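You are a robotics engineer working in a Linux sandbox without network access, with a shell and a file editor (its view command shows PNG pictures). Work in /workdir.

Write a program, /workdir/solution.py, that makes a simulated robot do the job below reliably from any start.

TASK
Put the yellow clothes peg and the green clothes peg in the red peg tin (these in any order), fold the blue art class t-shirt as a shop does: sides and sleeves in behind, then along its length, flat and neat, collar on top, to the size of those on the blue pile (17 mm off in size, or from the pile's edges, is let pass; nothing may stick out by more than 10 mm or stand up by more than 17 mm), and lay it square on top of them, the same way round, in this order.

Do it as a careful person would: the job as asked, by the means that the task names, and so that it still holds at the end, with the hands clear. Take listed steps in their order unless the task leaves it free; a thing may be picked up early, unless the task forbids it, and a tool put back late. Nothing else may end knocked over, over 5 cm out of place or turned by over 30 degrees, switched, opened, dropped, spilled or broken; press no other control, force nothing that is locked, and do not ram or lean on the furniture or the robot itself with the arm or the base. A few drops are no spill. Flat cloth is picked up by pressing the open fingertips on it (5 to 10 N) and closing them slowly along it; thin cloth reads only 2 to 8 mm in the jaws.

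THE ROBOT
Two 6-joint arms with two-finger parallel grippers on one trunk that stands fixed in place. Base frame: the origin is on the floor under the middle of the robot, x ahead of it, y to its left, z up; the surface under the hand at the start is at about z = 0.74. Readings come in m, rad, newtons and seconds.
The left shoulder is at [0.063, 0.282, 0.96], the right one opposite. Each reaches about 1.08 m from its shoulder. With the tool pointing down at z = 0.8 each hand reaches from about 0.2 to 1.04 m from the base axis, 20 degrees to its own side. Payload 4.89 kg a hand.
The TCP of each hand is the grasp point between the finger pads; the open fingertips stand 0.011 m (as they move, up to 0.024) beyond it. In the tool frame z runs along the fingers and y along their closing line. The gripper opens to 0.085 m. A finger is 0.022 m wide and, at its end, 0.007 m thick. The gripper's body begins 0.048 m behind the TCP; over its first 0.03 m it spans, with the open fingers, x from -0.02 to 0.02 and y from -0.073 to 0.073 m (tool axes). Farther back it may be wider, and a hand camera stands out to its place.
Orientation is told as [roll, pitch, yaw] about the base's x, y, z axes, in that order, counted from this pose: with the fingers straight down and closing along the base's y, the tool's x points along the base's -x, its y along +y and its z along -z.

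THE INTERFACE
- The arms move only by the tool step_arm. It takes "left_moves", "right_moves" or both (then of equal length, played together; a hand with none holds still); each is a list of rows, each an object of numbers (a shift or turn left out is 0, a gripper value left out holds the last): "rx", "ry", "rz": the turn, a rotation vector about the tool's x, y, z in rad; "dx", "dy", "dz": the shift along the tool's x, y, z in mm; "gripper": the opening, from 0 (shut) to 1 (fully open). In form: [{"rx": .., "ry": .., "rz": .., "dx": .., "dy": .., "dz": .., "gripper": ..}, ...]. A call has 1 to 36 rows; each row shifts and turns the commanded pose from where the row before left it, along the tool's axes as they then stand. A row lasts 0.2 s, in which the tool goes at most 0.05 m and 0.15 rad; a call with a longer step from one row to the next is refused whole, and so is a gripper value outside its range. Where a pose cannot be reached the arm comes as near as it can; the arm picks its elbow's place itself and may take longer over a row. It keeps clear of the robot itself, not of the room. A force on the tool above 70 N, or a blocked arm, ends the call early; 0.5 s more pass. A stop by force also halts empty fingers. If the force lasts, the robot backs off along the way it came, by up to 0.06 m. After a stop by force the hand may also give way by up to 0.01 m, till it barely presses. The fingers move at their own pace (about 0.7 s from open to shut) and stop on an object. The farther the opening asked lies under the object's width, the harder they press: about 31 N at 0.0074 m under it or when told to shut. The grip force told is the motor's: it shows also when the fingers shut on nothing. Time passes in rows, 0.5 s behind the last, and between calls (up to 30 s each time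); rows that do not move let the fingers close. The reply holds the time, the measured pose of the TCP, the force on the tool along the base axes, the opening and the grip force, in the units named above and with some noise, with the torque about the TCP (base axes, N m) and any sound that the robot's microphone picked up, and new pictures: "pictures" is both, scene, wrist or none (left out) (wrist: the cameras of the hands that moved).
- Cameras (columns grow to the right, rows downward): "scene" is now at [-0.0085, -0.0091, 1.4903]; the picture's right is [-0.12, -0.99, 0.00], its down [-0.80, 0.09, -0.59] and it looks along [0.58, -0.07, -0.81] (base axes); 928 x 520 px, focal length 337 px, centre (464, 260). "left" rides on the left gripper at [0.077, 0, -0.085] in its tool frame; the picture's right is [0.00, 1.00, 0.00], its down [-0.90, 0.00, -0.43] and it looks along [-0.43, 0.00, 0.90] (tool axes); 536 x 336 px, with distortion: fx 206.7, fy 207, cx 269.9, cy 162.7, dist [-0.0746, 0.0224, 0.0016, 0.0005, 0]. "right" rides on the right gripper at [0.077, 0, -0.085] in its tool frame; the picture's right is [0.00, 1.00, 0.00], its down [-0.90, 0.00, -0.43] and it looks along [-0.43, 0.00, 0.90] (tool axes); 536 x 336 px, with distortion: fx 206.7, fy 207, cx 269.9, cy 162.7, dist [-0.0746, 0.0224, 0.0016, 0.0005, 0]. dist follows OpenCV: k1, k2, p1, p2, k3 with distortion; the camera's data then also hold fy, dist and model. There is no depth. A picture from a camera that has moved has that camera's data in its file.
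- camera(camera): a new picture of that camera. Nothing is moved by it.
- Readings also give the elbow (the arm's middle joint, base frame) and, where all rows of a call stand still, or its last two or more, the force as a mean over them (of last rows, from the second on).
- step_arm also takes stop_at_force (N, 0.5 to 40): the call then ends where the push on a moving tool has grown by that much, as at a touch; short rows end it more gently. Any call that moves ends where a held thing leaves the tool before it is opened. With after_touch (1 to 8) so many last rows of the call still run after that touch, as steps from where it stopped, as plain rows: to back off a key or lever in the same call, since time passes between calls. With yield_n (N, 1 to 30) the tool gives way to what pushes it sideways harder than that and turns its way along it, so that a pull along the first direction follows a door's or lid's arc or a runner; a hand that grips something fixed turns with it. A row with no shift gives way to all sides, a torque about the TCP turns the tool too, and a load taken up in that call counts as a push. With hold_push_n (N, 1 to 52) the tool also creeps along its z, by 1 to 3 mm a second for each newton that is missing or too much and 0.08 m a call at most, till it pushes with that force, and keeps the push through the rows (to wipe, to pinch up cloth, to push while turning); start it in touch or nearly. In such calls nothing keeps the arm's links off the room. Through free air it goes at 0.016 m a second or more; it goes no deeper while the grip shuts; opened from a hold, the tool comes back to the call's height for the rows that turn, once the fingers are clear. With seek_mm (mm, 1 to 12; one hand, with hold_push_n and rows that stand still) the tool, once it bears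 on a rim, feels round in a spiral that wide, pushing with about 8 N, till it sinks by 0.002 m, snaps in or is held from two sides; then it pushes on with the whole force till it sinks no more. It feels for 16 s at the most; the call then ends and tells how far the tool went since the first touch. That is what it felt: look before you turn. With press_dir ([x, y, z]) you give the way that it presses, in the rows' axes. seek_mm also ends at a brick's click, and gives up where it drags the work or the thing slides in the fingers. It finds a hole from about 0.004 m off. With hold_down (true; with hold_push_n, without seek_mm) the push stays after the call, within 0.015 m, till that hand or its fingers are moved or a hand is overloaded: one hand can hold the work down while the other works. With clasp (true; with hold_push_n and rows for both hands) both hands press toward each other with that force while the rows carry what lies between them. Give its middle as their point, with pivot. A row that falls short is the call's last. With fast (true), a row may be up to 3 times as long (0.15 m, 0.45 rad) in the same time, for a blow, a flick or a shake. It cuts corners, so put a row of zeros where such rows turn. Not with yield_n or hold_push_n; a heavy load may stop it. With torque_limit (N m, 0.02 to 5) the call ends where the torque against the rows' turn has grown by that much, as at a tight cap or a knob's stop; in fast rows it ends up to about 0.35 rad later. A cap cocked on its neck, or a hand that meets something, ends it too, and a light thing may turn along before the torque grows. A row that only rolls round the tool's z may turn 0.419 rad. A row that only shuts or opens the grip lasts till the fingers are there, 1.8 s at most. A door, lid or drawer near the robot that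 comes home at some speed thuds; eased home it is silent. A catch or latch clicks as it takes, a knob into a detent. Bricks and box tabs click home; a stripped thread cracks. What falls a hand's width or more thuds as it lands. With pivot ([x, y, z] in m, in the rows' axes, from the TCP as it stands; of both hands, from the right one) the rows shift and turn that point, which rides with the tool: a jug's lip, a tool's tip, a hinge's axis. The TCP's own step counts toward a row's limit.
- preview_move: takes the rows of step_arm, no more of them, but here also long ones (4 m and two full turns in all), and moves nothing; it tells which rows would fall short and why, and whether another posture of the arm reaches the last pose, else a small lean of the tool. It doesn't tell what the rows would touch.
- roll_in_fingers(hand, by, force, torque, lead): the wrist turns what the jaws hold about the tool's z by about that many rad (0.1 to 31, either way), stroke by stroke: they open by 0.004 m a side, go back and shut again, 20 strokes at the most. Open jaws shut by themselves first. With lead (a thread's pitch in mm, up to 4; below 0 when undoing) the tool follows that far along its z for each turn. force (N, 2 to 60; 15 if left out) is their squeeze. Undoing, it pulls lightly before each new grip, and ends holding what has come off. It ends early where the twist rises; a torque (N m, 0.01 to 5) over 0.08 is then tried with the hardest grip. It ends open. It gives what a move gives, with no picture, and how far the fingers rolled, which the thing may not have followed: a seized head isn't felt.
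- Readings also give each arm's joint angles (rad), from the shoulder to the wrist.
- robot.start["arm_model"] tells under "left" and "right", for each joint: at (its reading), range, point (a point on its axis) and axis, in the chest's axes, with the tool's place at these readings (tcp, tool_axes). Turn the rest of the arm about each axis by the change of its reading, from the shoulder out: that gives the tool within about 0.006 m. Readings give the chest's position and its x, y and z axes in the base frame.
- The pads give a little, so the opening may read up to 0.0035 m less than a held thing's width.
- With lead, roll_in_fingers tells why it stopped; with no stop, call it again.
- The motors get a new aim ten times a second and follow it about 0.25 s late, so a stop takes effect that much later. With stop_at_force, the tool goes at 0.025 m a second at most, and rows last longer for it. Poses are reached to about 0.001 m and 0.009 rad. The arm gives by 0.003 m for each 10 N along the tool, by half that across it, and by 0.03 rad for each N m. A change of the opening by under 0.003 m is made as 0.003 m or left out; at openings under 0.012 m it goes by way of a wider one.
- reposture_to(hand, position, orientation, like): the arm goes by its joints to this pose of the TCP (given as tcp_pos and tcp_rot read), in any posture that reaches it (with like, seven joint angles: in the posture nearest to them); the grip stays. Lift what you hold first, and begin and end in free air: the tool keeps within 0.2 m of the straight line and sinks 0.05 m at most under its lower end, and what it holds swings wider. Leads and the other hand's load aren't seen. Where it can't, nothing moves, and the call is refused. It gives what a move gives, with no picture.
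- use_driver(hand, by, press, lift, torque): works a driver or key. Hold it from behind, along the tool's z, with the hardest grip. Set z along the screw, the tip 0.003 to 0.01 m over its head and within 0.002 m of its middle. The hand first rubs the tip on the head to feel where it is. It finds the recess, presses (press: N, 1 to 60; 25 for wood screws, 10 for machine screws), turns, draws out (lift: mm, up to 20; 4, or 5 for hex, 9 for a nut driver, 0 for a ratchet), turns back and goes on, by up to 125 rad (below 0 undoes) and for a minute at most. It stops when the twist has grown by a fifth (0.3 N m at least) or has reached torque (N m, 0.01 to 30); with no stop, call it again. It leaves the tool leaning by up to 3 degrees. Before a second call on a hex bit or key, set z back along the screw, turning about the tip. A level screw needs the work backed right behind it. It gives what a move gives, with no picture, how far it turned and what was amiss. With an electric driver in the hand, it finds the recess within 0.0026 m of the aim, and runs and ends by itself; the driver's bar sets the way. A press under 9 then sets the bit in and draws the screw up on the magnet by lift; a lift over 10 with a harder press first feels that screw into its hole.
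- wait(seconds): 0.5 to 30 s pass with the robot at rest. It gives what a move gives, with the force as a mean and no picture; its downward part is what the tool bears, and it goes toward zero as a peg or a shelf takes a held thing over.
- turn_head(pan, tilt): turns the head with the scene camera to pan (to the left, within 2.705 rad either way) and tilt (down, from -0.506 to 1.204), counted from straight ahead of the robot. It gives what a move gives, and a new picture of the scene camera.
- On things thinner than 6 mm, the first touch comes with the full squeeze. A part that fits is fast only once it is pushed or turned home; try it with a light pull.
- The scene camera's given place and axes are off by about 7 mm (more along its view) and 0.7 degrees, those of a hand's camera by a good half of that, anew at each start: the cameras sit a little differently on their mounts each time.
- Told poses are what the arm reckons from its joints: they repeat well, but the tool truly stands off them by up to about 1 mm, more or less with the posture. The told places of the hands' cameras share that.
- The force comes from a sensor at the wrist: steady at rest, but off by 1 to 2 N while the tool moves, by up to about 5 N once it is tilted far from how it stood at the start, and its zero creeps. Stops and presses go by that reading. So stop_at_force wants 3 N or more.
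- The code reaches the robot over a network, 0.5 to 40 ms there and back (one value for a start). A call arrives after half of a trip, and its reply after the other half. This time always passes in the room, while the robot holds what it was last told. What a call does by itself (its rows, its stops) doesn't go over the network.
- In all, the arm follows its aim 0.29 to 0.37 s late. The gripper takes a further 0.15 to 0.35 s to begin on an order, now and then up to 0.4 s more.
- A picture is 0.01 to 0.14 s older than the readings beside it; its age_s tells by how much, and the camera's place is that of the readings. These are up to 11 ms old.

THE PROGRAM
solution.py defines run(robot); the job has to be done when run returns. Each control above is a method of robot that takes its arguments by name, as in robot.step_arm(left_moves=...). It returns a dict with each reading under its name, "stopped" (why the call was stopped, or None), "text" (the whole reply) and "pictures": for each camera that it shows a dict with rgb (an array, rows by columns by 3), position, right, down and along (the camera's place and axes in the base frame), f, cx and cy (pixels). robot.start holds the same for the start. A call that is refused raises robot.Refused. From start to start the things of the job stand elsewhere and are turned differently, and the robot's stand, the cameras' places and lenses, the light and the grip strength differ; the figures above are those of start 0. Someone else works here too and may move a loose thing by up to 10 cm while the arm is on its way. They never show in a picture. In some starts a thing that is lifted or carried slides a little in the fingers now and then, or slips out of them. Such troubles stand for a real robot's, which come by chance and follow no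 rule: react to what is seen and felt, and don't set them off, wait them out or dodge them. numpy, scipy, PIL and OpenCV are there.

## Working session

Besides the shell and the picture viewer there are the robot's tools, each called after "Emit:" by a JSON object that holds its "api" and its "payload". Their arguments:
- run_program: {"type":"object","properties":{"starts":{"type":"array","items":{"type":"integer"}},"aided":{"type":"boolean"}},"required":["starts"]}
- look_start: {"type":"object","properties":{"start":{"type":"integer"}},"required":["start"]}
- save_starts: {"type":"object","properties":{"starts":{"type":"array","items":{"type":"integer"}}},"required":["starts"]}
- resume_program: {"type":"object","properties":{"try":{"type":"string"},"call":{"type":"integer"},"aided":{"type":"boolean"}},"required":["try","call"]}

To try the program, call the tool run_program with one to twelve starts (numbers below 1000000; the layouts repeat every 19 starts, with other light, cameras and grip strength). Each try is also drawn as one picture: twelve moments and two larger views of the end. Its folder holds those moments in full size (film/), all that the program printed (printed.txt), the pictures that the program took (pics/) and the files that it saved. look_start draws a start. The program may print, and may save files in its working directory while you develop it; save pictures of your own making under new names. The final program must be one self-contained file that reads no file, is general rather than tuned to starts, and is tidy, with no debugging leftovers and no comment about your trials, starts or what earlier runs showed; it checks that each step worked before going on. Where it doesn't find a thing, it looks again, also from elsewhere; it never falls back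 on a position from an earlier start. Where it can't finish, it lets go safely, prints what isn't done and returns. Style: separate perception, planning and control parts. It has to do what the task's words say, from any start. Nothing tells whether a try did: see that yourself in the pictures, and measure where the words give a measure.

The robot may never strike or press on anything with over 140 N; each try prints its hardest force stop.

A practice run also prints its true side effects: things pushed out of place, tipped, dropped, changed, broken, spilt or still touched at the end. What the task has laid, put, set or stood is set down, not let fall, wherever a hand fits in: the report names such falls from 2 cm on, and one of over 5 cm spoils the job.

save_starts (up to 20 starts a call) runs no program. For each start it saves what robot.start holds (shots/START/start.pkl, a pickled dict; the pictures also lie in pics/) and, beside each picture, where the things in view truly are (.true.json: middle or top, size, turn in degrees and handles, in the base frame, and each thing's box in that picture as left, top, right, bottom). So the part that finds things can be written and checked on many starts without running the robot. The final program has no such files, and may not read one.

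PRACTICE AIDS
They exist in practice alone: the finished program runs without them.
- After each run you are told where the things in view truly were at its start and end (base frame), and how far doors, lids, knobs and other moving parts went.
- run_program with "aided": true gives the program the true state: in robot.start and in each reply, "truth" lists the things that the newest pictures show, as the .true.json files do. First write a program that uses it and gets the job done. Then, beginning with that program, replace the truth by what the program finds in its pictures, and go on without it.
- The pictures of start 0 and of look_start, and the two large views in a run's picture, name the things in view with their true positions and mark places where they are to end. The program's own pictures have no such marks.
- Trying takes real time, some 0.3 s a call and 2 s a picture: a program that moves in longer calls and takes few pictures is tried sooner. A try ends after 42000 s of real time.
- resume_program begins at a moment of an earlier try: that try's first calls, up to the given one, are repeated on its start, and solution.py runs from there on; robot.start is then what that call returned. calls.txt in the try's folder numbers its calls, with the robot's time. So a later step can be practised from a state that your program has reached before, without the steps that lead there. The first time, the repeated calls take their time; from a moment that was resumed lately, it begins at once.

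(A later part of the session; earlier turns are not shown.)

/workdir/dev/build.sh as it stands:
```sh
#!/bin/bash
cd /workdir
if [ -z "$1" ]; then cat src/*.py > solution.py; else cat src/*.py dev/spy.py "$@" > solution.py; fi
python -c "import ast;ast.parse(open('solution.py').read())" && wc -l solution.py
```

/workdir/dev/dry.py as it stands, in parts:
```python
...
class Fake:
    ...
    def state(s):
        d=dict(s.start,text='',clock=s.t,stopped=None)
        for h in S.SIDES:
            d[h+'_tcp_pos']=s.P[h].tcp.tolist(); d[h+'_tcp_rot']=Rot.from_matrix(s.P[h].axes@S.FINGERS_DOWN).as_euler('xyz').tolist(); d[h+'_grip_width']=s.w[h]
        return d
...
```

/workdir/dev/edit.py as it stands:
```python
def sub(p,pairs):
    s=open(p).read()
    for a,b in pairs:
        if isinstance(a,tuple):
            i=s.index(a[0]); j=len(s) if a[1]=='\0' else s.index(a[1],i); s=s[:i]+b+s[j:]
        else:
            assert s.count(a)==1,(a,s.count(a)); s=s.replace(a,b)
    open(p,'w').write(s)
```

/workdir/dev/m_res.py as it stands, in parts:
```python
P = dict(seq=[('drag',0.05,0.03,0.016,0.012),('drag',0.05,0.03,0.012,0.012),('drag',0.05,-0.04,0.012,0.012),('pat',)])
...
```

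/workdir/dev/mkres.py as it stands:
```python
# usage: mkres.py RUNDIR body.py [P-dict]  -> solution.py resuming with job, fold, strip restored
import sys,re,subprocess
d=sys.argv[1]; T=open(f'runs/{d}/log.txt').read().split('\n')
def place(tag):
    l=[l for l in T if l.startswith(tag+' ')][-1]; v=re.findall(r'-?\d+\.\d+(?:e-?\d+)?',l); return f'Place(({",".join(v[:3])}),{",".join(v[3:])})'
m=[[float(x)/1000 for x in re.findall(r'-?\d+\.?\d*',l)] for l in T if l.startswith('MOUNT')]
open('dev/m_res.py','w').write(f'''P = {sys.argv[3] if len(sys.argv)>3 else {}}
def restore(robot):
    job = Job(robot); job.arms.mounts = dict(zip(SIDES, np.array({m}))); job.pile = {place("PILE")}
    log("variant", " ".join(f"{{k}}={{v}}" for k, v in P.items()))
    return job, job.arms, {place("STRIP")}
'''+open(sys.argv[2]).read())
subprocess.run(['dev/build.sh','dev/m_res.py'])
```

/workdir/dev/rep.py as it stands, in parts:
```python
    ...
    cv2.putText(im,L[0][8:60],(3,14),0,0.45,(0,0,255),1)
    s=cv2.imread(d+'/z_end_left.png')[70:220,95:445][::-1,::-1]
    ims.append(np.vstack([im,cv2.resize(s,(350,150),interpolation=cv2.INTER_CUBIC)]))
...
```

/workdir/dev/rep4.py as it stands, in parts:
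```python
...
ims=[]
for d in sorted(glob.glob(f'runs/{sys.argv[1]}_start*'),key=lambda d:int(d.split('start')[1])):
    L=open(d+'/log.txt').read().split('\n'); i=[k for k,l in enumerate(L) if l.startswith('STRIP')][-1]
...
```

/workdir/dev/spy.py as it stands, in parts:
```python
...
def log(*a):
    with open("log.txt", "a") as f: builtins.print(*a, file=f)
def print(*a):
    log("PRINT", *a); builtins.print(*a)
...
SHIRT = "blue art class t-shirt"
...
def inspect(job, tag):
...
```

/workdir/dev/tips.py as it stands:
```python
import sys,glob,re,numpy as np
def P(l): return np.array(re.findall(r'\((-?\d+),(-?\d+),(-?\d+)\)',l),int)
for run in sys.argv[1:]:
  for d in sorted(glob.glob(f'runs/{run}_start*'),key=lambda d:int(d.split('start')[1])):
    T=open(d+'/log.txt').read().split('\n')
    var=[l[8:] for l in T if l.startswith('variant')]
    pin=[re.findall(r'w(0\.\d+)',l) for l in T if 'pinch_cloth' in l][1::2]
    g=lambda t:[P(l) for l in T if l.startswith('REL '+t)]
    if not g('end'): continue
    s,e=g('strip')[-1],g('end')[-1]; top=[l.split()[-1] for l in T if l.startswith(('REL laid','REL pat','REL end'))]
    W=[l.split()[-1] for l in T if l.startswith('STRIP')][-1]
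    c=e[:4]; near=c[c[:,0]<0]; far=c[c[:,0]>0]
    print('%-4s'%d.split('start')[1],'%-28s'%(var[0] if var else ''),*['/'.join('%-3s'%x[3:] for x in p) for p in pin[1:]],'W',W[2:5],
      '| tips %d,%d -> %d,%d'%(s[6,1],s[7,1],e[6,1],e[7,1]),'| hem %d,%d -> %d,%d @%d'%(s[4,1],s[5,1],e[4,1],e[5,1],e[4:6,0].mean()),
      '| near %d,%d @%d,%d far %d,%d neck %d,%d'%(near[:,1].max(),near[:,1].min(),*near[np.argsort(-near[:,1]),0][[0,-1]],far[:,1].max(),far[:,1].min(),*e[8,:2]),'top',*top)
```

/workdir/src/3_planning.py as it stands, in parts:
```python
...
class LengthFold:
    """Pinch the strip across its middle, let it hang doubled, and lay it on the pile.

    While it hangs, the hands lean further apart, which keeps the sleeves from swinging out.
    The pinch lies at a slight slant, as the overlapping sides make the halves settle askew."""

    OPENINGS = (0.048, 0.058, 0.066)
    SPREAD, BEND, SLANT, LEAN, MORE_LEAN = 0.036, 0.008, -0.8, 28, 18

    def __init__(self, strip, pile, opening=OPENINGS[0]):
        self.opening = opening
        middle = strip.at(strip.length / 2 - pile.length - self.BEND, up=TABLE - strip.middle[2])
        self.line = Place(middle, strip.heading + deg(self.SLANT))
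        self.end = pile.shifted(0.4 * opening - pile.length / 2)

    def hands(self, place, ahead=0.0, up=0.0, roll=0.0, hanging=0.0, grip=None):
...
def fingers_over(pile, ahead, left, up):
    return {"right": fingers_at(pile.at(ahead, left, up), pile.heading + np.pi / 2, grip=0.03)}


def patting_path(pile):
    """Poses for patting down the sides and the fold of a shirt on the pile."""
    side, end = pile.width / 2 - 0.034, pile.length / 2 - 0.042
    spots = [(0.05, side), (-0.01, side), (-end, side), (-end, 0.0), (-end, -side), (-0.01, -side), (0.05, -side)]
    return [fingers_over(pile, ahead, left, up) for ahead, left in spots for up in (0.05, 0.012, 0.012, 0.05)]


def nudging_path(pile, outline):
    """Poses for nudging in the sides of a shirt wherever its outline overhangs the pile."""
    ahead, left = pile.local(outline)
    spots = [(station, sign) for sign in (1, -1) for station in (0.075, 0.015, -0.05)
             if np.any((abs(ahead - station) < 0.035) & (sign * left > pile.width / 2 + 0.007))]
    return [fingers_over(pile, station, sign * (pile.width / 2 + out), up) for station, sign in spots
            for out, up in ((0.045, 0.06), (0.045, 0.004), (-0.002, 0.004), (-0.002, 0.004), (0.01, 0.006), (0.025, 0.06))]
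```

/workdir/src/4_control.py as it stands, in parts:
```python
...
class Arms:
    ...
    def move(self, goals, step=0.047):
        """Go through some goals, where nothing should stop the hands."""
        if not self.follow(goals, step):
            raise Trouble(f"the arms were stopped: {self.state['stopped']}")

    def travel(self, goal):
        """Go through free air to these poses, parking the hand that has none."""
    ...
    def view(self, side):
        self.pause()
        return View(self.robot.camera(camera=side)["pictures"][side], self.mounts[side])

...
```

Emit:
{"api": "run_program", "payload": {"starts": [1012,1013,1014,1015,1016,1017,1018,1019,1020,1021,1022,1023], "aided": true}}

```text
start 1012: the program ran to its end; ended at 312 s after 167 calls; force stops 0; side effects: none; picture: runs/025_start1012/film.png
truly, at the start (base frame, m): yellow clothes peg middle [0.629, 0.566, 0.748], turned -178.0 degrees; peg tin top [0.81, -0.245, 0.744], turned -90.0 degrees; green clothes peg middle [0.861, 0.486, 0.748], turned 175.0 degrees; blue art class t-shirt middle [0.756, 0.175, 0.742], its own corners (two of the hem, then the upper outer ends) [[0.505, 0.309, 0.742], [0.549, -0.021, 0.742], [0.903, -0.06, 0.743], [0.836, 0.44, 0.743]], the middle of its top edge [0.957, 0.202, 0.742], 100% lying open; folded blue t-shirt middle [0.58, -0.187, 0.771], turned -97.0 degrees; folded blue t-shirt middle [0.59, -0.191, 0.75], turned -100.0 degrees; red peg tin middle [0.81, -0.245, 0.757], turned -90.0 degrees
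truly, at the end (base frame, m): yellow clothes peg middle [0.796, -0.242, 0.752], turned -90.0 degrees; peg tin top [0.809, -0.245, 0.744], turned -91.0 degrees; green clothes peg middle [0.823, -0.244, 0.753], turned -91.0 degrees; blue art class t-shirt middle [0.57, -0.186, 0.795], its own corners (two of the hem, then the upper outer ends) [[0.655, -0.172, 0.795], [0.643, -0.204, 0.797], [0.638, -0.156, 0.795], [0.63, -0.229, 0.807]], the middle of its top edge [0.684, -0.215, 0.783], 28% lying open; folded blue t-shirt middle [0.58, -0.187, 0.771], turned -97.0 degrees
Done: the pegs are in the tin and the t-shirt lies folded on the pile.

start 1013: the program ran to its end; ended at 321 s after 167 calls; force stops 0; side effects: none; picture: runs/025_start1013/film.png
truly, at the start (base frame, m): yellow clothes peg middle [0.572, 0.443, 0.748], turned 107.0 degrees; peg tin top [0.81, -0.245, 0.744], turned -90.0 degrees; green clothes peg middle [0.76, 0.544, 0.748], turned 133.0 degrees; blue art class t-shirt middle [0.761, 0.158, 0.742], its own corners (two of the hem, then the upper outer ends) [[0.513, 0.298, 0.742], [0.549, -0.033, 0.742], [0.903, -0.081, 0.743], [0.847, 0.421, 0.743]], the middle of its top edge [0.963, 0.18, 0.742], 100% lying open; folded blue t-shirt middle [0.579, -0.262, 0.771], turned -83.0 degrees; folded blue t-shirt middle [0.59, -0.253, 0.75], turned -86.0 degrees; red peg tin middle [0.81, -0.245, 0.757], turned -90.0 degrees
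truly, at the end (base frame, m): yellow clothes peg middle [0.798, -0.24, 0.752], turned -91.0 degrees; peg tin top [0.811, -0.244, 0.744], turned -91.0 degrees; green clothes peg middle [0.823, -0.242, 0.753], turned -85.0 degrees; blue art class t-shirt middle [0.571, -0.262, 0.796], its own corners (two of the hem, then the upper outer ends) [[0.644, -0.239, 0.788], [0.644, -0.259, 0.797], [0.623, -0.202, 0.8], [0.62, -0.3, 0.799]], the middle of its top edge [0.684, -0.242, 0.783], 28% lying open; folded blue t-shirt middle [0.579, -0.262, 0.771], turned -83.0 degrees; folded blue t-shirt middle [0.59, -0.253, 0.75], turned -86.0 degrees
Done: the pegs are in the tin and the t-shirt lies folded on the pile.

start 1014: the program ran to its end; ended at 315 s after 167 calls; force stops 0; side effects: none; picture: runs/025_start1014/film.png
truly, at the start (base frame, m): yellow clothes peg middle [0.677, 0.308, 0.748], turned -7.0 degrees; peg tin top [0.91, -0.345, 0.744], turned -90.0 degrees; green clothes peg middle [0.738, 0.432, 0.748], turned 124.0 degrees; blue art class t-shirt middle [0.797, 0.049, 0.742], its own corners (two of the hem, then the upper outer ends) [[0.543, 0.179, 0.742], [0.593, -0.151, 0.742], [0.949, -0.183, 0.743], [0.872, 0.316, 0.743]], the middle of its top edge [0.998, 0.08, 0.742], 100% lying open; folded blue t-shirt middle [0.676, -0.256, 0.771], turned -95.0 degrees; folded blue t-shirt middle [0.686, -0.258, 0.75], turned -98.0 degrees
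truly, at the end (base frame, m): yellow clothes peg middle [0.898, -0.35, 0.752], turned -90.0 degrees; peg tin top [0.909, -0.345, 0.744], turned -90.0 degrees; green clothes peg middle [0.918, -0.348, 0.752], turned 91.0 degrees; blue art class t-shirt middle [0.667, -0.254, 0.794], its own corners (two of the hem, then the upper outer ends) [[0.745, -0.207, 0.795], [0.741, -0.267, 0.793], [0.729, -0.218, 0.796], [0.72, -0.293, 0.798]], the middle of its top edge [0.786, -0.267, 0.782], 29% lying open; folded blue t-shirt middle [0.673, -0.256, 0.771], turned -96.0 degrees; folded blue t-shirt middle [0.683, -0.258, 0.75], turned -98.0 degrees
Done: the pegs are in the tin and the t-shirt lies folded on the pile.

start 1015: the program ran to its end; ended at 295 s after 152 calls; force stops 0; side effects: none; picture: runs/025_start1015/film.png
truly, at the start (base frame, m): yellow clothes peg middle [0.65, 0.241, 0.748], turned -93.0 degrees; peg tin top [0.91, -0.395, 0.744], turned -90.0 degrees; green clothes peg middle [0.788, 0.31, 0.748], turned 137.0 degrees; blue art class t-shirt middle [0.806, 0.011, 0.742], its own corners (two of the hem, then the upper outer ends) [[0.558, 0.152, 0.742], [0.593, -0.179, 0.742], [0.947, -0.228, 0.743], [0.894, 0.274, 0.743]], the middle of its top edge [1.008, 0.032, 0.742], 100% lying open; folded blue t-shirt middle [0.691, -0.342, 0.771], turned -75.0 degrees; folded blue t-shirt middle [0.701, -0.329, 0.75], turned -78.0 degrees; red peg tin middle [0.91, -0.395, 0.757], turned -90.0 degrees
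truly, at the end (base frame, m): yellow clothes peg middle [0.902, -0.399, 0.752], turned 90.0 degrees; peg tin top [0.912, -0.396, 0.744], turned -90.0 degrees; green clothes peg middle [0.933, -0.395, 0.753], turned 91.0 degrees; blue art class t-shirt middle [0.68, -0.344, 0.795], its own corners (two of the hem, then the upper outer ends) [[0.762, -0.299, 0.789], [0.75, -0.32, 0.79], [0.716, -0.272, 0.799], [0.728, -0.378, 0.796]], the middle of its top edge [0.797, -0.315, 0.792], 28% lying open; folded blue t-shirt middle [0.691, -0.342, 0.771], turned -75.0 degrees; folded blue t-shirt middle [0.701, -0.329, 0.75], turned -78.0 degrees
Done: the pegs are in the tin and the t-shirt lies folded on the pile.

start 1016: the program ran to its end; ended at 337 s after 176 calls; force stops 0; side effects: none; picture: runs/025_start1016/film.png
truly, at the start (base frame, m): yellow clothes peg middle [0.636, 0.382, 0.748], turned 61.0 degrees; peg tin top [0.91, -0.295, 0.744], turned -90.0 degrees; green clothes peg middle [0.815, 0.398, 0.748], turned -35.0 degrees; blue art class t-shirt middle [0.852, 0.112, 0.742], its own corners (two of the hem, then the upper outer ends) [[0.615, 0.27, 0.742], [0.627, -0.063, 0.742], [0.976, -0.136, 0.743], [0.957, 0.369, 0.743]], the middle of its top edge [1.055, 0.12, 0.742], 100% lying open; folded blue t-shirt middle [0.68, -0.21, 0.771], turned -82.0 degrees; folded blue t-shirt middle [0.691, -0.199, 0.75], turned -85.0 degrees
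truly, at the end (base frame, m): yellow clothes peg middle [0.896, -0.302, 0.752], turned -88.0 degrees; peg tin top [0.908, -0.295, 0.744], turned -90.0 degrees; green clothes peg middle [0.921, -0.307, 0.753], turned -78.0 degrees; blue art class t-shirt middle [0.665, -0.216, 0.795], its own corners (two of the hem, then the upper outer ends) [[0.741, -0.192, 0.792], [0.735, -0.198, 0.794], [0.716, -0.157, 0.795], [0.715, -0.25, 0.801]], the middle of its top edge [0.776, -0.205, 0.783], 27% lying open; folded blue t-shirt middle [0.68, -0.21, 0.771], turned -82.0 degrees
Done: the pegs are in the tin and the t-shirt lies folded on the pile.

start 1017: the program ran to its end; ended at 277 s after 152 calls; force stops 0; side effects: none; picture: runs/025_start1017/film.png
truly, at the start (base frame, m): yellow clothes peg middle [0.534, 0.378, 0.748], turned 156.0 degrees; peg tin top [0.81, -0.395, 0.744], turned -90.0 degrees; green clothes peg middle [0.497, 0.225, 0.748], turned 22.0 degrees; blue art class t-shirt middle [0.706, 0.011, 0.742], its own corners (two of the hem, then the upper outer ends) [[0.458, 0.152, 0.742], [0.493, -0.179, 0.742], [0.847, -0.228, 0.743], [0.794, 0.274, 0.743]], the middle of its top edge [0.908, 0.032, 0.742], 100% lying open; folded blue t-shirt middle [0.586, -0.313, 0.771], turned -83.0 degrees; folded blue t-shirt middle [0.598, -0.304, 0.75], turned -86.0 degrees; red peg tin middle [0.81, -0.395, 0.757], turned -90.0 degrees
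truly, at the end (base frame, m): yellow clothes peg middle [0.82, -0.398, 0.752], turned 91.0 degrees; peg tin top [0.811, -0.396, 0.744], turned -89.0 degrees; green clothes peg middle [0.802, -0.397, 0.752], turned -88.0 degrees; blue art class t-shirt middle [0.569, -0.315, 0.795], its own corners (two of the hem, then the upper outer ends) [[0.651, -0.286, 0.783], [0.639, -0.3, 0.789], [0.624, -0.265, 0.794], [0.633, -0.341, 0.801]], the middle of its top edge [0.684, -0.305, 0.783], 28% lying open; folded blue t-shirt middle [0.581, -0.313, 0.771], turned -83.0 degrees; folded blue t-shirt middle [0.593, -0.304, 0.75], turned -85.0 degrees; red peg tin middle [0.811, -0.396, 0.757], turned -89.0 degrees
Done: the pegs are in the tin and the t-shirt lies folded on the pile.

start 1018: the program ran to its end; ended at 265 s after 137 calls; force stops 0; side effects: none; picture: runs/025_start1018/film.png
truly, at the start (base frame, m): yellow clothes peg middle [0.5, 0.255, 0.748], turned -71.0 degrees; peg tin top [0.81, -0.345, 0.744], turned -90.0 degrees; green clothes peg middle [0.636, 0.276, 0.748], turned 42.0 degrees; blue art class t-shirt middle [0.706, 0.061, 0.742], its own corners (two of the hem, then the upper outer ends) [[0.458, 0.202, 0.742], [0.493, -0.129, 0.742], [0.847, -0.178, 0.743], [0.794, 0.324, 0.743]], the middle of its top edge [0.908, 0.082, 0.742], 100% lying open; folded blue t-shirt middle [0.582, -0.332, 0.771], turned -96.0 degrees; folded blue t-shirt middle [0.592, -0.335, 0.75], turned -99.0 degrees; red peg tin middle [0.81, -0.345, 0.757], turned -90.0 degrees
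truly, at the end (base frame, m): yellow clothes peg middle [0.803, -0.346, 0.752], turned 89.0 degrees; peg tin top [0.812, -0.345, 0.744], turned -91.0 degrees; green clothes peg middle [0.823, -0.347, 0.752], turned -90.0 degrees; blue art class t-shirt middle [0.572, -0.33, 0.795], its own corners (two of the hem, then the upper outer ends) [[0.657, -0.325, 0.801], [0.651, -0.338, 0.791], [0.629, -0.292, 0.793], [0.619, -0.375, 0.798]], the middle of its top edge [0.687, -0.343, 0.783], 28% lying open; folded blue t-shirt middle [0.582, -0.332, 0.771], turned -96.0 degrees; folded blue t-shirt middle [0.592, -0.335, 0.75], turned -99.0 degrees; red peg tin middle [0.812, -0.345, 0.757], turned -91.0 degrees
Done: the pegs are in the tin and the t-shirt lies folded on the pile.

start 1019: the program ran to its end; ended at 273 s after 152 calls; force stops 0; side effects: none; picture: runs/025_start1019/film.png
truly, at the start (base frame, m): yellow clothes peg middle [0.591, 0.358, 0.748], turned -179.0 degrees; peg tin top [0.71, -0.295, 0.744], turned -90.0 degrees; green clothes peg middle [0.629, 0.466, 0.748], turned -10.0 degrees; blue art class t-shirt middle [0.576, 0.111, 0.742], its own corners (two of the hem, then the upper outer ends) [[0.329, 0.253, 0.742], [0.363, -0.078, 0.743], [0.715, -0.128, 0.743], [0.663, 0.371, 0.744]], the middle of its top edge [0.778, 0.131, 0.742], 100% lying open; folded blue t-shirt middle [0.497, -0.233, 0.771], turned -100.0 degrees; folded blue t-shirt middle [0.507, -0.236, 0.75], turned -102.0 degrees; red peg tin middle [0.71, -0.295, 0.757], turned -90.0 degrees
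truly, at the end (base frame, m): yellow clothes peg middle [0.697, -0.31, 0.752], turned 89.0 degrees; peg tin top [0.708, -0.295, 0.744], turned -90.0 degrees; green clothes peg middle [0.729, -0.295, 0.753], turned -89.0 degrees; blue art class t-shirt middle [0.477, -0.234, 0.794], its own corners (two of the hem, then the upper outer ends) [[0.559, -0.236, 0.787], [0.549, -0.27, 0.792], [0.545, -0.216, 0.8], [0.518, -0.292, 0.801]], the middle of its top edge [0.593, -0.25, 0.783], 29% lying open; red peg tin middle [0.708, -0.295, 0.757], turned -90.0 degrees; folded blue t-shirt middle [0.493, -0.232, 0.771], turned -100.0 degrees; folded blue t-shirt middle [0.503, -0.234, 0.75], turned -103.0 degrees
Done: the pegs are in the tin and the t-shirt lies folded on the pile.

start 1020: the program ran to its end; ended at 310 s after 167 calls; force stops 0; side effects: none; picture: runs/025_start1020/film.png
truly, at the start (base frame, m): yellow clothes peg middle [0.618, 0.427, 0.748], turned -30.0 degrees; peg tin top [0.86, -0.245, 0.744], turned -90.0 degrees; green clothes peg middle [0.777, 0.455, 0.748], turned -95.0 degrees; blue art class t-shirt middle [0.767, 0.151, 0.742], its own corners (two of the hem, then the upper outer ends) [[0.526, 0.303, 0.742], [0.546, -0.029, 0.742], [0.897, -0.093, 0.743], [0.866, 0.41, 0.743]], the middle of its top edge [0.97, 0.164, 0.742], 100% lying open; folded blue t-shirt middle [0.618, -0.23, 0.771], turned -86.0 degrees; folded blue t-shirt middle [0.63, -0.224, 0.75], turned -89.0 degrees
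truly, at the end (base frame, m): yellow clothes peg middle [0.85, -0.235, 0.752], turned 90.0 degrees; peg tin top [0.861, -0.245, 0.744], turned -91.0 degrees; green clothes peg middle [0.868, -0.237, 0.752], turned -91.0 degrees; blue art class t-shirt middle [0.604, -0.231, 0.795], its own corners (two of the hem, then the upper outer ends) [[0.69, -0.2, 0.785], [0.691, -0.232, 0.794], [0.653, -0.183, 0.797], [0.649, -0.278, 0.797]], the middle of its top edge [0.718, -0.229, 0.783], 28% lying open; folded blue t-shirt middle [0.616, -0.23, 0.771], turned -86.0 degrees; folded blue t-shirt middle [0.628, -0.224, 0.75], turned -89.0 degrees
Done: the pegs are in the tin and the t-shirt lies folded on the pile.

start 1021: the program ran to its end; ended at 262 s after 137 calls; force stops 0; side effects: none; picture: runs/025_start1021/film.png
truly, at the start (base frame, m): yellow clothes peg middle [0.464, 0.34, 0.748], turned -134.0 degrees; peg tin top [0.76, -0.395, 0.744], turned -90.0 degrees; green clothes peg middle [0.573, 0.289, 0.748], turned -35.0 degrees; blue art class t-shirt middle [0.713, 0.001, 0.742], its own corners (two of the hem, then the upper outer ends) [[0.465, 0.142, 0.742], [0.501, -0.189, 0.742], [0.854, -0.238, 0.743], [0.8, 0.264, 0.743]], the middle of its top edge [0.915, 0.022, 0.742], 100% lying open; folded blue t-shirt middle [0.54, -0.374, 0.771], turned -87.0 degrees; folded blue t-shirt middle [0.552, -0.368, 0.75], turned -89.0 degrees; red peg tin middle [0.76, -0.395, 0.757], turned -90.0 degrees
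truly, at the end (base frame, m): yellow clothes peg middle [0.75, -0.397, 0.752], turned 90.0 degrees; peg tin top [0.762, -0.395, 0.744], turned -89.0 degrees; green clothes peg middle [0.77, -0.395, 0.752], turned -87.0 degrees; blue art class t-shirt middle [0.53, -0.373, 0.794], its own corners (two of the hem, then the upper outer ends) [[0.603, -0.345, 0.792], [0.609, -0.386, 0.791], [0.595, -0.358, 0.788], [0.573, -0.414, 0.795]], the middle of its top edge [0.648, -0.357, 0.783], 29% lying open; folded blue t-shirt middle [0.54, -0.374, 0.771], turned -87.0 degrees; folded blue t-shirt middle [0.552, -0.368, 0.75], turned -89.0 degrees; red peg tin middle [0.762, -0.395, 0.757], turned -89.0 degrees
Done: the pegs are in the tin and the t-shirt lies folded on the pile.

start 1022: the program ran to its end; ended at 264 s after 137 calls; force stops 0; side effects: none; picture: runs/025_start1022/film.png
truly, at the start (base frame, m): yellow clothes peg middle [0.452, 0.235, 0.748], turned -132.0 degrees; peg tin top [0.76, -0.445, 0.744], turned -90.0 degrees; green clothes peg middle [0.621, 0.254, 0.748], turned -119.0 degrees; blue art class t-shirt middle [0.656, -0.039, 0.742], its own corners (two of the hem, then the upper outer ends) [[0.408, 0.102, 0.742], [0.443, -0.229, 0.742], [0.797, -0.278, 0.743], [0.744, 0.224, 0.743]], the middle of its top edge [0.858, -0.018, 0.742], 100% lying open; folded blue t-shirt middle [0.549, -0.477, 0.771], turned -92.0 degrees; folded blue t-shirt middle [0.559, -0.476, 0.75], turned -95.0 degrees; red peg tin middle [0.76, -0.445, 0.757], turned -90.0 degrees
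truly, at the end (base frame, m): yellow clothes peg middle [0.752, -0.445, 0.752], turned 90.0 degrees; peg tin top [0.761, -0.445, 0.744], turned -91.0 degrees; green clothes peg middle [0.781, -0.447, 0.753], turned 93.0 degrees; blue art class t-shirt middle [0.534, -0.478, 0.795], its own corners (two of the hem, then the upper outer ends) [[0.607, -0.467, 0.791], [0.609, -0.507, 0.787], [0.593, -0.465, 0.787], [0.579, -0.53, 0.805]], the middle of its top edge [0.649, -0.481, 0.787], 28% lying open; folded blue t-shirt middle [0.547, -0.477, 0.771], turned -92.0 degrees; folded blue t-shirt middle [0.557, -0.476, 0.75], turned -95.0 degrees; red peg tin middle [0.761, -0.445, 0.757], turned -91.0 degrees
Done: the pegs are in the tin and the t-shirt lies folded on the pile.

start 1023: the program ran to its end; ended at 282 s after 152 calls; force stops 0; side effects: none; picture: runs/025_start1023/film.png
truly, at the start (base frame, m): yellow clothes peg middle [0.562, 0.35, 0.748], turned 58.0 degrees; peg tin top [0.86, -0.345, 0.744], turned -90.0 degrees; green clothes peg middle [0.738, 0.412, 0.748], turned 3.0 degrees; blue art class t-shirt middle [0.756, 0.061, 0.742], its own corners (two of the hem, then the upper outer ends) [[0.508, 0.202, 0.742], [0.543, -0.129, 0.742], [0.897, -0.178, 0.743], [0.844, 0.324, 0.743]], the middle of its top edge [0.958, 0.082, 0.742], 100% lying open; folded blue t-shirt middle [0.643, -0.368, 0.771], turned -74.0 degrees; folded blue t-shirt middle [0.653, -0.356, 0.75], turned -77.0 degrees; red peg tin middle [0.86, -0.345, 0.757], turned -90.0 degrees
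truly, at the end (base frame, m): yellow clothes peg middle [0.852, -0.35, 0.752], turned -89.0 degrees; peg tin top [0.861, -0.345, 0.744], turned -89.0 degrees; green clothes peg middle [0.878, -0.349, 0.753], turned -89.0 degrees; blue art class t-shirt middle [0.636, -0.37, 0.794], its own corners (two of the hem, then the upper outer ends) [[0.711, -0.316, 0.79], [0.713, -0.352, 0.79], [0.679, -0.303, 0.792], [0.695, -0.399, 0.796]], the middle of its top edge [0.751, -0.341, 0.783], 29% lying open; folded blue t-shirt middle [0.643, -0.368, 0.771], turned -74.0 degrees; folded blue t-shirt middle [0.653, -0.356, 0.75], turned -77.0 degrees
Done: the pegs are in the tin and the t-shirt lies folded on the pile.
```

```bash
cd /workdir && python dev/tips.py 025 | sed 's/   */ /g'; for d in runs/025_start*; do echo $d | sed 's/.*start//' | tr '\n' ' '; grep "^OUTLINE" $d/log.txt | sed 's/OUTLINE//; s/\.0 / /g' | tr '\n' '|'; echo; done; python dev/rep2.py 025 end
```

```text
1012 077/077 W 176 | tips 66,-56 -> 37,-35 | hem 23,-33 -> 24,-9 @68 | near 83,-85 @-104,-107 far 92,-90 neck 106,-15 top 35 35
1013 076/076 W 177 | tips 70,-39 -> 54,-42 | hem 25,-26 -> 14,-4 @65 | near 75,-88 @-109,-104 far 100,-88 neck 106,7 top 35 35
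1014 077/068 W 175 | tips 65,-35 -> 43,-31 | hem 25,-18 -> 56,-3 @67 | near 76,-89 @-110,-104 far 88,-93 neck 113,0 top 30 30
1015 064/061 W 173 | tips 73,-39 -> 61,-44 | hem 26,-16 -> 23,5 @70 | near 79,-82 @-110,-113 far 87,-85 neck 109,-1 top 36 36
1016 072/064 W 175 | tips 70,-37 -> 47,-44 | hem 23,-18 -> 9,4 @59 | near 82,-84 @-113,-114 far 87,-90 neck 95,-8 top 37 37 37 37
1017 072/061 W 171 | tips 74,-38 -> 42,-34 | hem 23,-16 -> 18,5 @65 | near 75,-84 @-111,-107 far 89,-100 neck 103,-4 top 35 35
1018 065/075 W 174 | tips 67,-35 -> 44,-38 | hem 28,-19 -> 14,1 @71 | near 81,-87 @-107,-103 far 89,-88 neck 105,0 top 35 35
1019 071/071 W 172 | tips 65,-65 -> 24,-54 | hem 17,-11 -> 7,-27 @63 | near 79,-87 @-114,-112 far 96,-88 neck 101,0 top 31 31
1020 072/072 W 179 | tips 63,-56 -> 44,-50 | hem 26,-31 -> 24,-7 @74 | near 89,-87 @-102,-109 far 91,-93 neck 101,-6 top 32 32
1021 068/068 W 176 | tips 68,-39 -> 13,-41 | hem 28,-16 -> 25,-15 @66 | near 78,-81 @-109,-111 far 99,-86 neck 108,11 top 33 33
1022 068/08 W 178 | tips 56,-43 -> 13,-51 | hem 24,-29 -> 12,-27 @61 | near 82,-85 @-114,-106 far 94,-76 neck 102,0 top 34 34
1023 081/073 W 172 | tips 73,-40 -> 52,-44 | hem 24,-11 -> 31,-3 @75 | near 75,-82 @-107,-111 far 94,-93 neck 111,-3 top 30 30
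1012  n 96 own frame -121 118 92 -98 true frame -121 118 92 -97 misfit 6.1|
1013  n 96 own frame -117 122 98 -91 true frame -116 124 99 -90 misfit 7.1|
1014  n 96 own frame -120 123 97 -95 true frame -117 127 99 -93 misfit 8.1|
1015  n 96 own frame -121 121 88 -92 true frame -118 123 88 -92 misfit 7.0|
1016  n 96 own frame -124 113 86 -102 true frame -124 113 88 -100 misfit 9.5| n 96 own frame -124 113 86 -97 true frame -124 113 88 -95 misfit 9.5|
1017  n 95 own frame -126 111 89 -97 true frame -121 116 90 -96 misfit 11.6|
1018  n 94 own frame -116 117 93 -93 true frame -114 120 96 -90 misfit 3.1|
1019  n 95 own frame -125 111 92 -100 true frame -122 115 92 -101 misfit 11.1|
1020  n 95 own frame -121 113 92 -97 true frame -117 117 94 -95 misfit 6.6|
1021  n 96 own frame -119 122 96 -92 true frame -118 124 97 -91 misfit 7.1|
1022  n 96 own frame -122 112 92 -97 true frame -119 115 93 -97 misfit 7.5|
1023  n 95 own frame -117 122 95 -99 true frame -115 124 95 -98 misfit 7.1|
```

View /workdir/view/a.png

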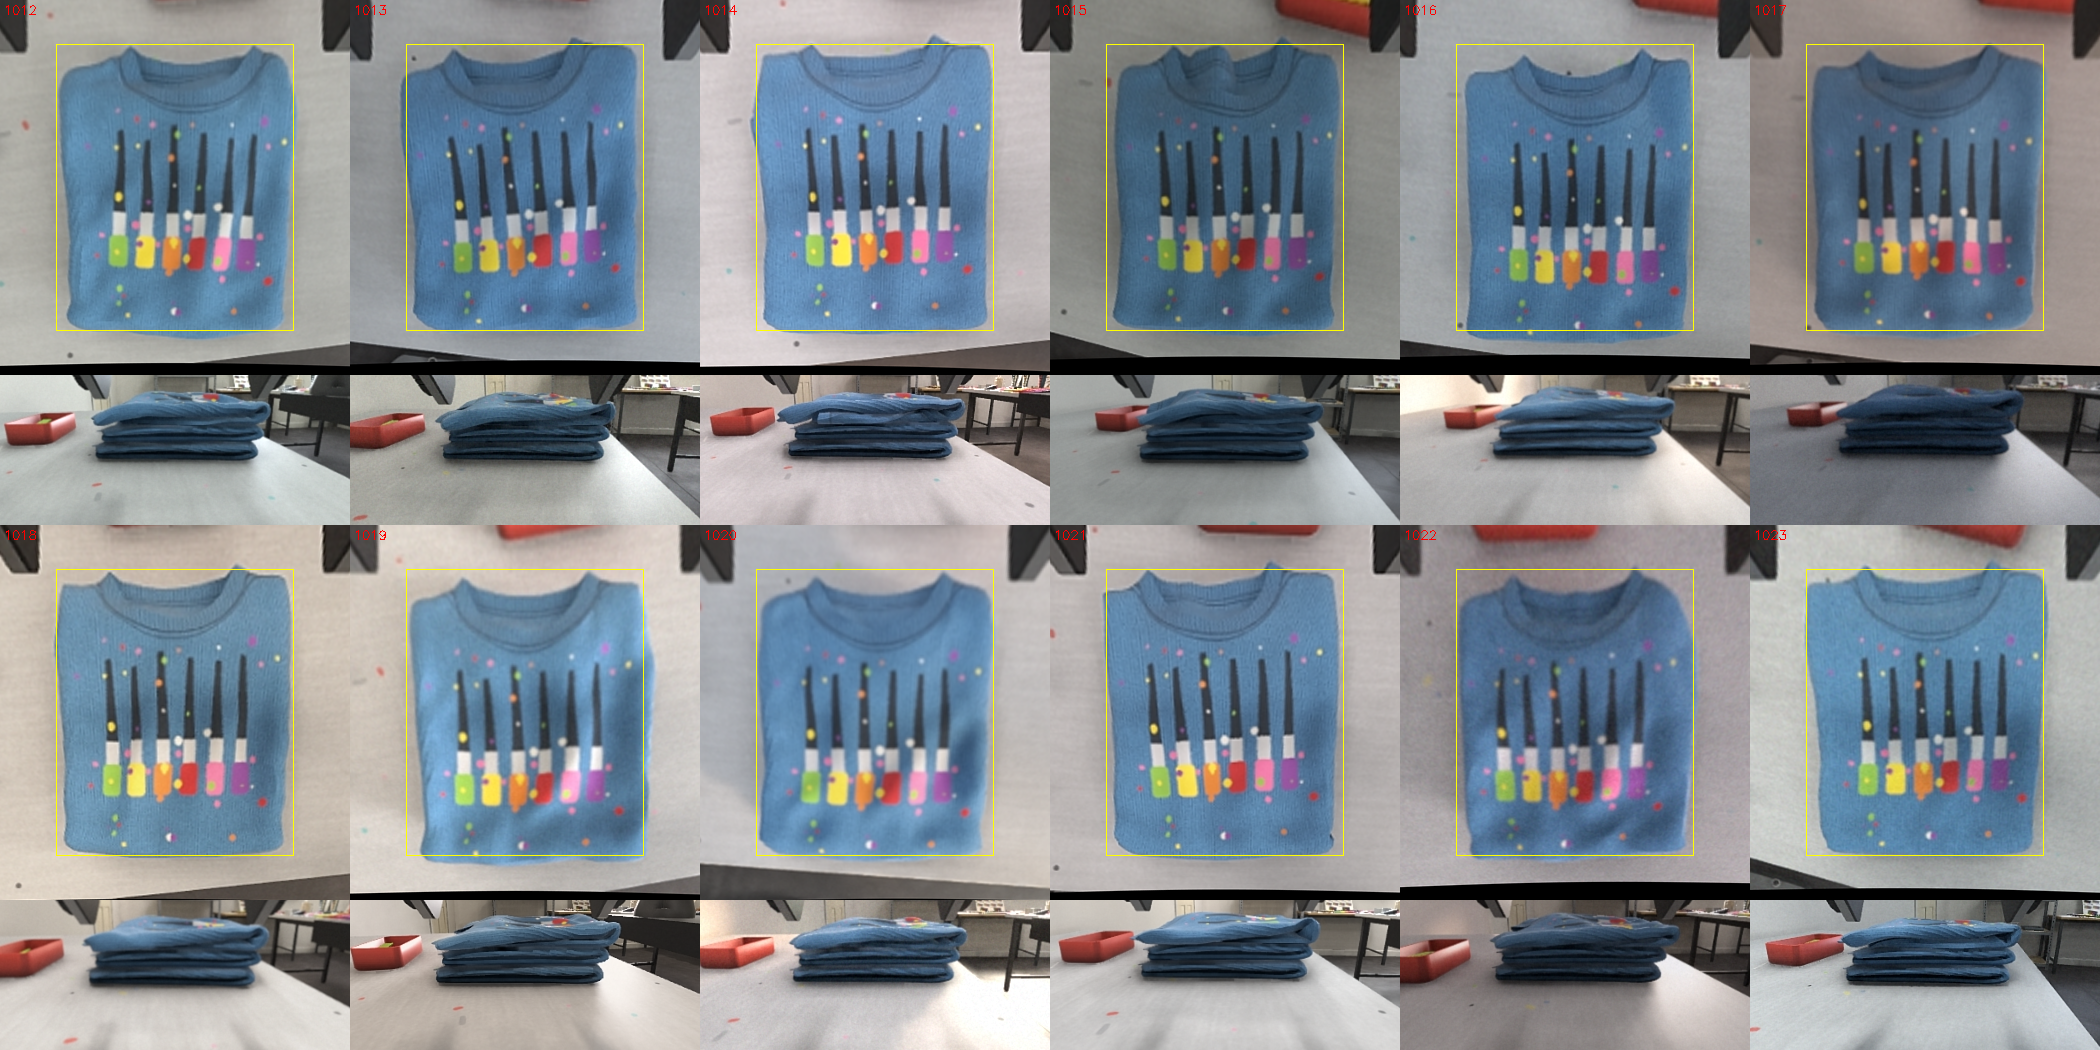

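```bash
cd /workdir && tail -3 runs/025_start1016/calls.txt; tail -2 runs/025_start1015/calls.txt; cat > dev/hmap.py <<'E'
# stereo height map of the laid shirt from the last check picture and the inspection picture
import sys,glob,re,os; sys.path.insert(0,'dev')
from viz import *
ims=[]
for d in sorted(glob.glob(f'runs/{sys.argv[1]}_start*'),key=lambda d:int(d.split('start')[1])):
    L=open(d+'/log.txt').read().split('\n'); m=re.findall(r'-?\d+\.\d+(?:e-?\d+)?',[l for l in L if l.startswith('pile')][0]); o=(float(m[0]),float(m[1])); hp=float(m[3])
    s=cv2.imread(d+'/z_end_left.png')[95:190,140:400][::-1,::-1]
    s=cv2.resize(s,None,fx=2.6,fy=2.6,interpolation=cv2.INTER_CUBIC).astype(float); s=(255*np.clip(s/np.percentile(s,97),0,1)**0.7).astype(np.uint8)
    cv2.putText(s,d.split('start')[1]+' top '+[l for l in L if l.startswith('REL end')][0].split()[-1],(3,14),0,0.5,(0,0,255),1); ims.append(s)
cv2.imwrite('view/a.png',np.vstack([np.hstack(ims[i:i+3]) for i in range(0,len(ims),3)]))
E
python dev/hmap.py 025
cat > dev/r_pat.py <<'E'
def top(): return round(1000 * (TRUTH[SHIRT]["top_z"] - 0.782))
def main(robot):
    job, arms, strip = restore(robot); pile = job.pile; out = []
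    arms.travel(fingers_over(pile, 0, 0, 0.11)); arms.view("right"); out.append(top())
    for a, b, h in P["spots"]:
        arms.move([fingers_over(pile, a, b, 0.05), fingers_over(pile, a, b, h), fingers_over(pile, a, b, h)]); down = top(); f = arms.state["right_contact_force"][2]
        arms.move([fingers_over(pile, a, b, 0.05)]); out.append(f"({a},{b},{h}) F{f} {down}>{top()}")
    inspect(job, "s0")
    print(*out)
E
python dev/mkres.py 025_start1016 dev/r_pat.py "dict(spots=[(0.06,0,0.018),(0.02,0,0.018),(-0.02,0,0.018),(0.04,0.03,0.018),(0.04,-0.03,0.018),(0,0.03,0.018),(0,-0.03,0.018),(0.05,0,0.012),(0,0,0.012),(-0.04,0,0.012),(0.03,0.03,0.012),(0.03,-0.03,0.012)])"
```

```text
174 331.7 s camera
175 333.2 s step_arm
176 336.5 s step_arm
151 291.5 s step_arm
152 294.8 s step_arm
1253 solution.py
```

View /workdir/view/a.png

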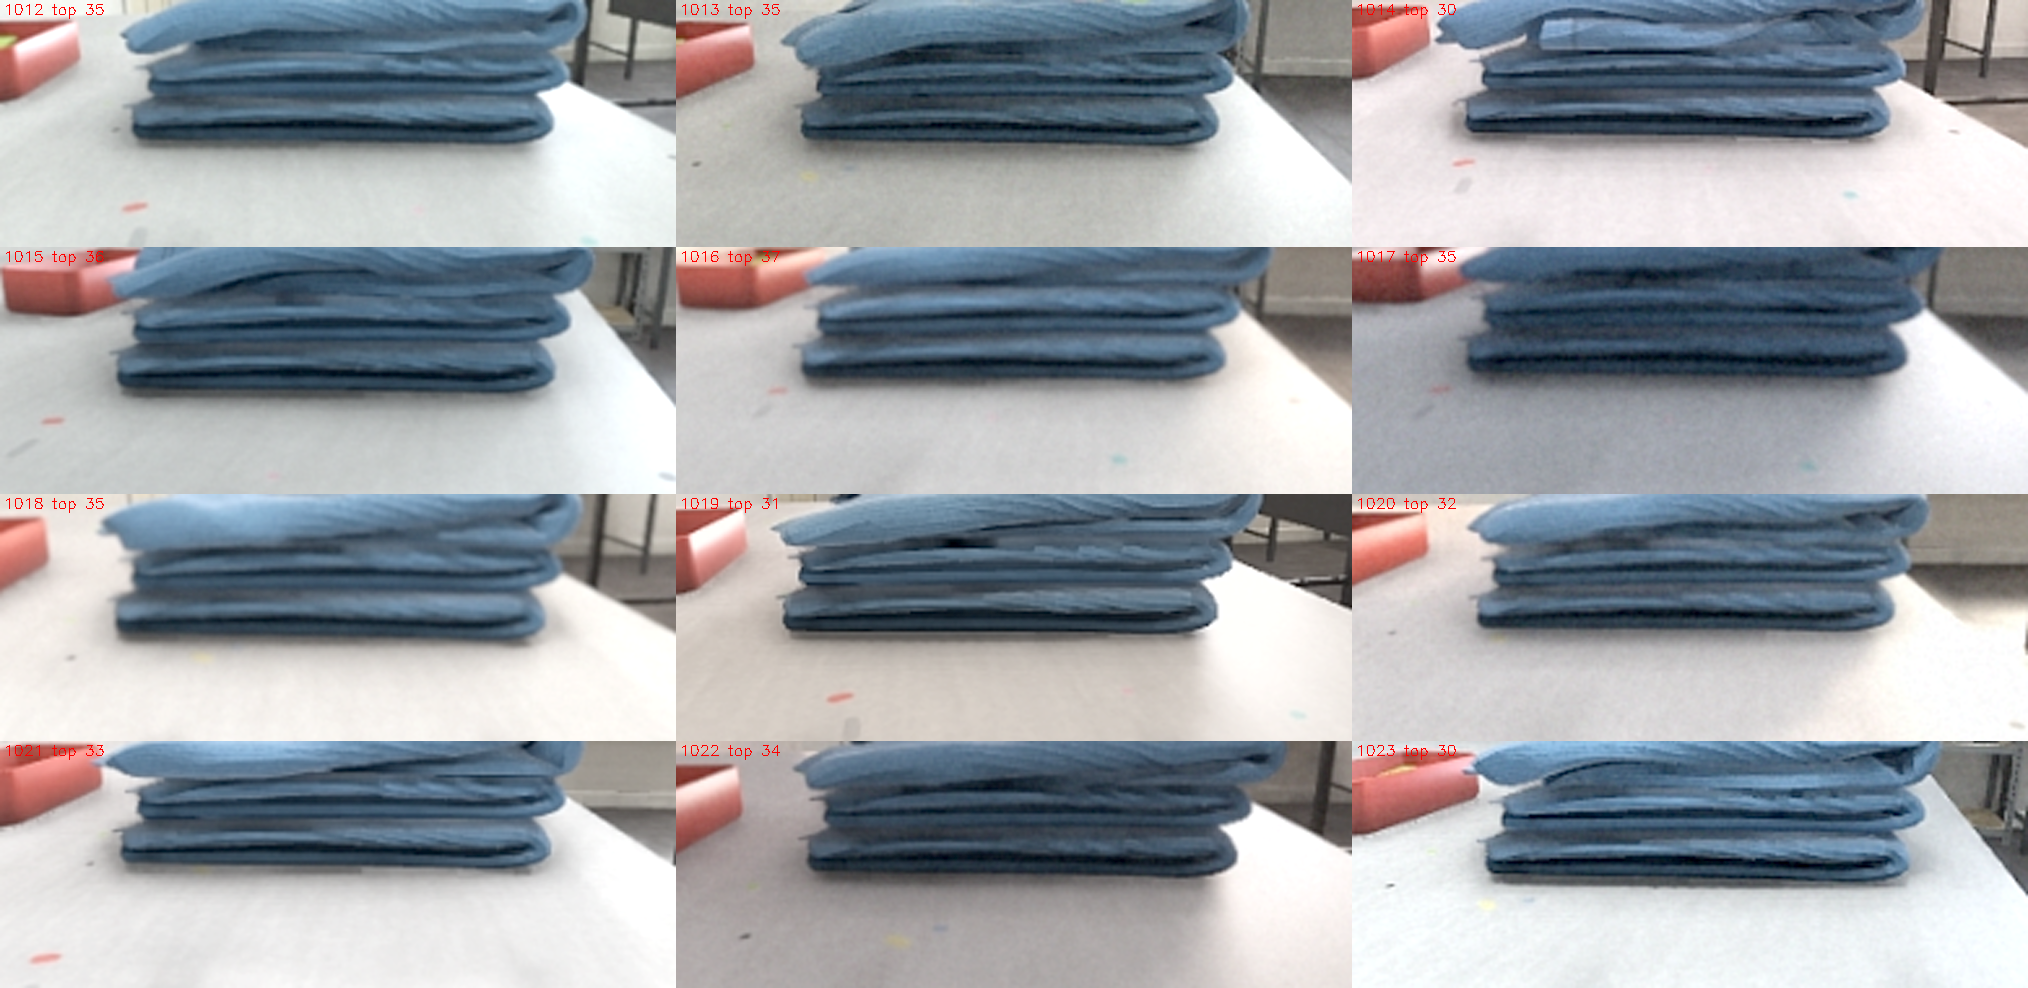

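Emit:
{"api": "resume_program", "payload": {"try": "025_start1016", "call": 176, "aided": true}}

```text
start 1016: the program ran to its end; ended at 379 s after 35 calls; force stops 0; side effects: none; picture: runs/026_start1016/film.png
truly, at the start (base frame, m): yellow clothes peg middle [0.636, 0.382, 0.748], turned 61.0 degrees; peg tin top [0.91, -0.295, 0.744], turned -90.0 degrees; green clothes peg middle [0.815, 0.398, 0.748], turned -35.0 degrees; blue art class t-shirt middle [0.852, 0.112, 0.742], its own corners (two of the hem, then the upper outer ends) [[0.615, 0.27, 0.742], [0.627, -0.063, 0.742], [0.976, -0.136, 0.743], [0.957, 0.369, 0.743]], the middle of its top edge [1.055, 0.12, 0.742], 100% lying open; folded blue t-shirt middle [0.68, -0.21, 0.771], turned -82.0 degrees; folded blue t-shirt middle [0.691, -0.199, 0.75], turned -85.0 degrees
truly, at the end (base frame, m): yellow clothes peg middle [0.896, -0.302, 0.752], turned -88.0 degrees; peg tin top [0.908, -0.295, 0.744], turned -90.0 degrees; green clothes peg middle [0.921, -0.307, 0.753], turned -78.0 degrees; blue art class t-shirt middle [0.664, -0.216, 0.794], its own corners (two of the hem, then the upper outer ends) [[0.743, -0.195, 0.79], [0.736, -0.2, 0.79], [0.717, -0.159, 0.791], [0.714, -0.253, 0.797]], the middle of its top edge [0.778, -0.204, 0.783], 28% lying open; folded blue t-shirt middle [0.68, -0.21, 0.771], turned -82.0 degrees; folded blue t-shirt middle [0.691, -0.199, 0.75], turned -85.0 degrees; red peg tin middle [0.908, -0.295, 0.757], turned -90.0 degrees
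38 (0.06,0,0.018) F0.7 32>35 (0.02,0,0.018) F1.6 30>34 (-0.02,0,0.018) F0.6 33>35 (0.04,0.03,0.018) F0.3 33>34 (0.04,-0.03,0.018) F0.5 29>32 (0,0.03,0.018) F0.5 32>33 (0,-0.03,0.018) F1.4 27>32 (0.05,0,0.012) F3.8 29>32 (0,0,0.012) F5.5 27>32 (-0.04,0,0.012) F2.5 31>33 (0.03,0.03,0.012) F2.0 30>33 (0.03,-0.03,0.012) F2.9 28>31
```

```bash
cd /workdir && python - <<'E'
import sys; sys.path.insert(0,'dev')
from edit import sub
sub('src/3_planning.py',[
('0.036, 0.008, -0.8, 28, 18','0.036, 0.005, -0.8, 28, 16'),
(('def patting_path','def nudging_path'),'''def patting_path(pile):
    """Poses for patting down a shirt on the pile: round its folds, then its thicker middle."""
    side, end = pile.width / 2 - 0.034, pile.length / 2 - 0.042
    folds = [(0.05, side), (-0.01, side), (-end, side), (-end, 0.0), (-end, -side), (-0.01, -side), (0.05, -side)]
    middle = [(-0.025, 0.0), (0.025, 0.03), (0.06, 0.0), (0.025, -0.03), (0.015, 0.0)]
    return [fingers_over(pile, ahead, left, up) for spots, depth in ((folds, 0.012), (middle, 0.015))
            for ahead, left in spots for up in (0.05, depth, depth, 0.05)]


'''),
])
E
awk 'length>120 {print FILENAME":"FNR": "length": "$0}' src/*.py; python -m pyflakes --version 2>/dev/null; python -m flake8 --version 2>/dev/null
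```

```text
src/2_perception.py:33: 135:         self.lens = np.array([[picture["f"], 0, picture["cx"]], [0, picture.get("fy", picture["f"]), picture["cy"]], [0, 0, 1]], float)
src/3_planning.py:31: 128:     rise = np.arctan2(up, out) + np.arccos(np.clip((UPPER_ARM ** 2 + span ** 2 - FOREARM ** 2) / (2 * UPPER_ARM * span), -1, 1))
src/3_planning.py:85: 121:         moves = {side: (goal[side].tcp - start[side].tcp, *turn_between(side, start[side], goal[side])) for side in goal}
src/3_planning.py:172: 124:     stance = stance_at("right", tin.shifted(left=aside, up=TIN_FLOOR - TIN_HEIGHT), [hold.lean], deg((0, 10, -10, 20, -20)))
src/3_planning.py:181: 121:     spots = spots[(np.min([thing.distance(spots) for thing in things], axis=0) > 0.06) & (table.distance(spots) < -0.02)]
src/3_planning.py:308: 126:         for poses in fold.leave(strip)[2:] + fold.lay(strip)[::2] + fold.lift(strip)[1::2] + [second.pinch()] + second.lift():
src/3_planning.py:338: 123:             for out, up in ((0.045, 0.06), (0.045, 0.004), (-0.002, 0.004), (-0.002, 0.004), (0.01, 0.006), (0.025, 0.06))]
src/4_control.py:88: 126:         closing = [{"gripper": float(width / WIDE_OPEN)} for width in (*np.linspace(opening, 0.0135, CLOSING_STEPS)[1:], 0.0)]
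```

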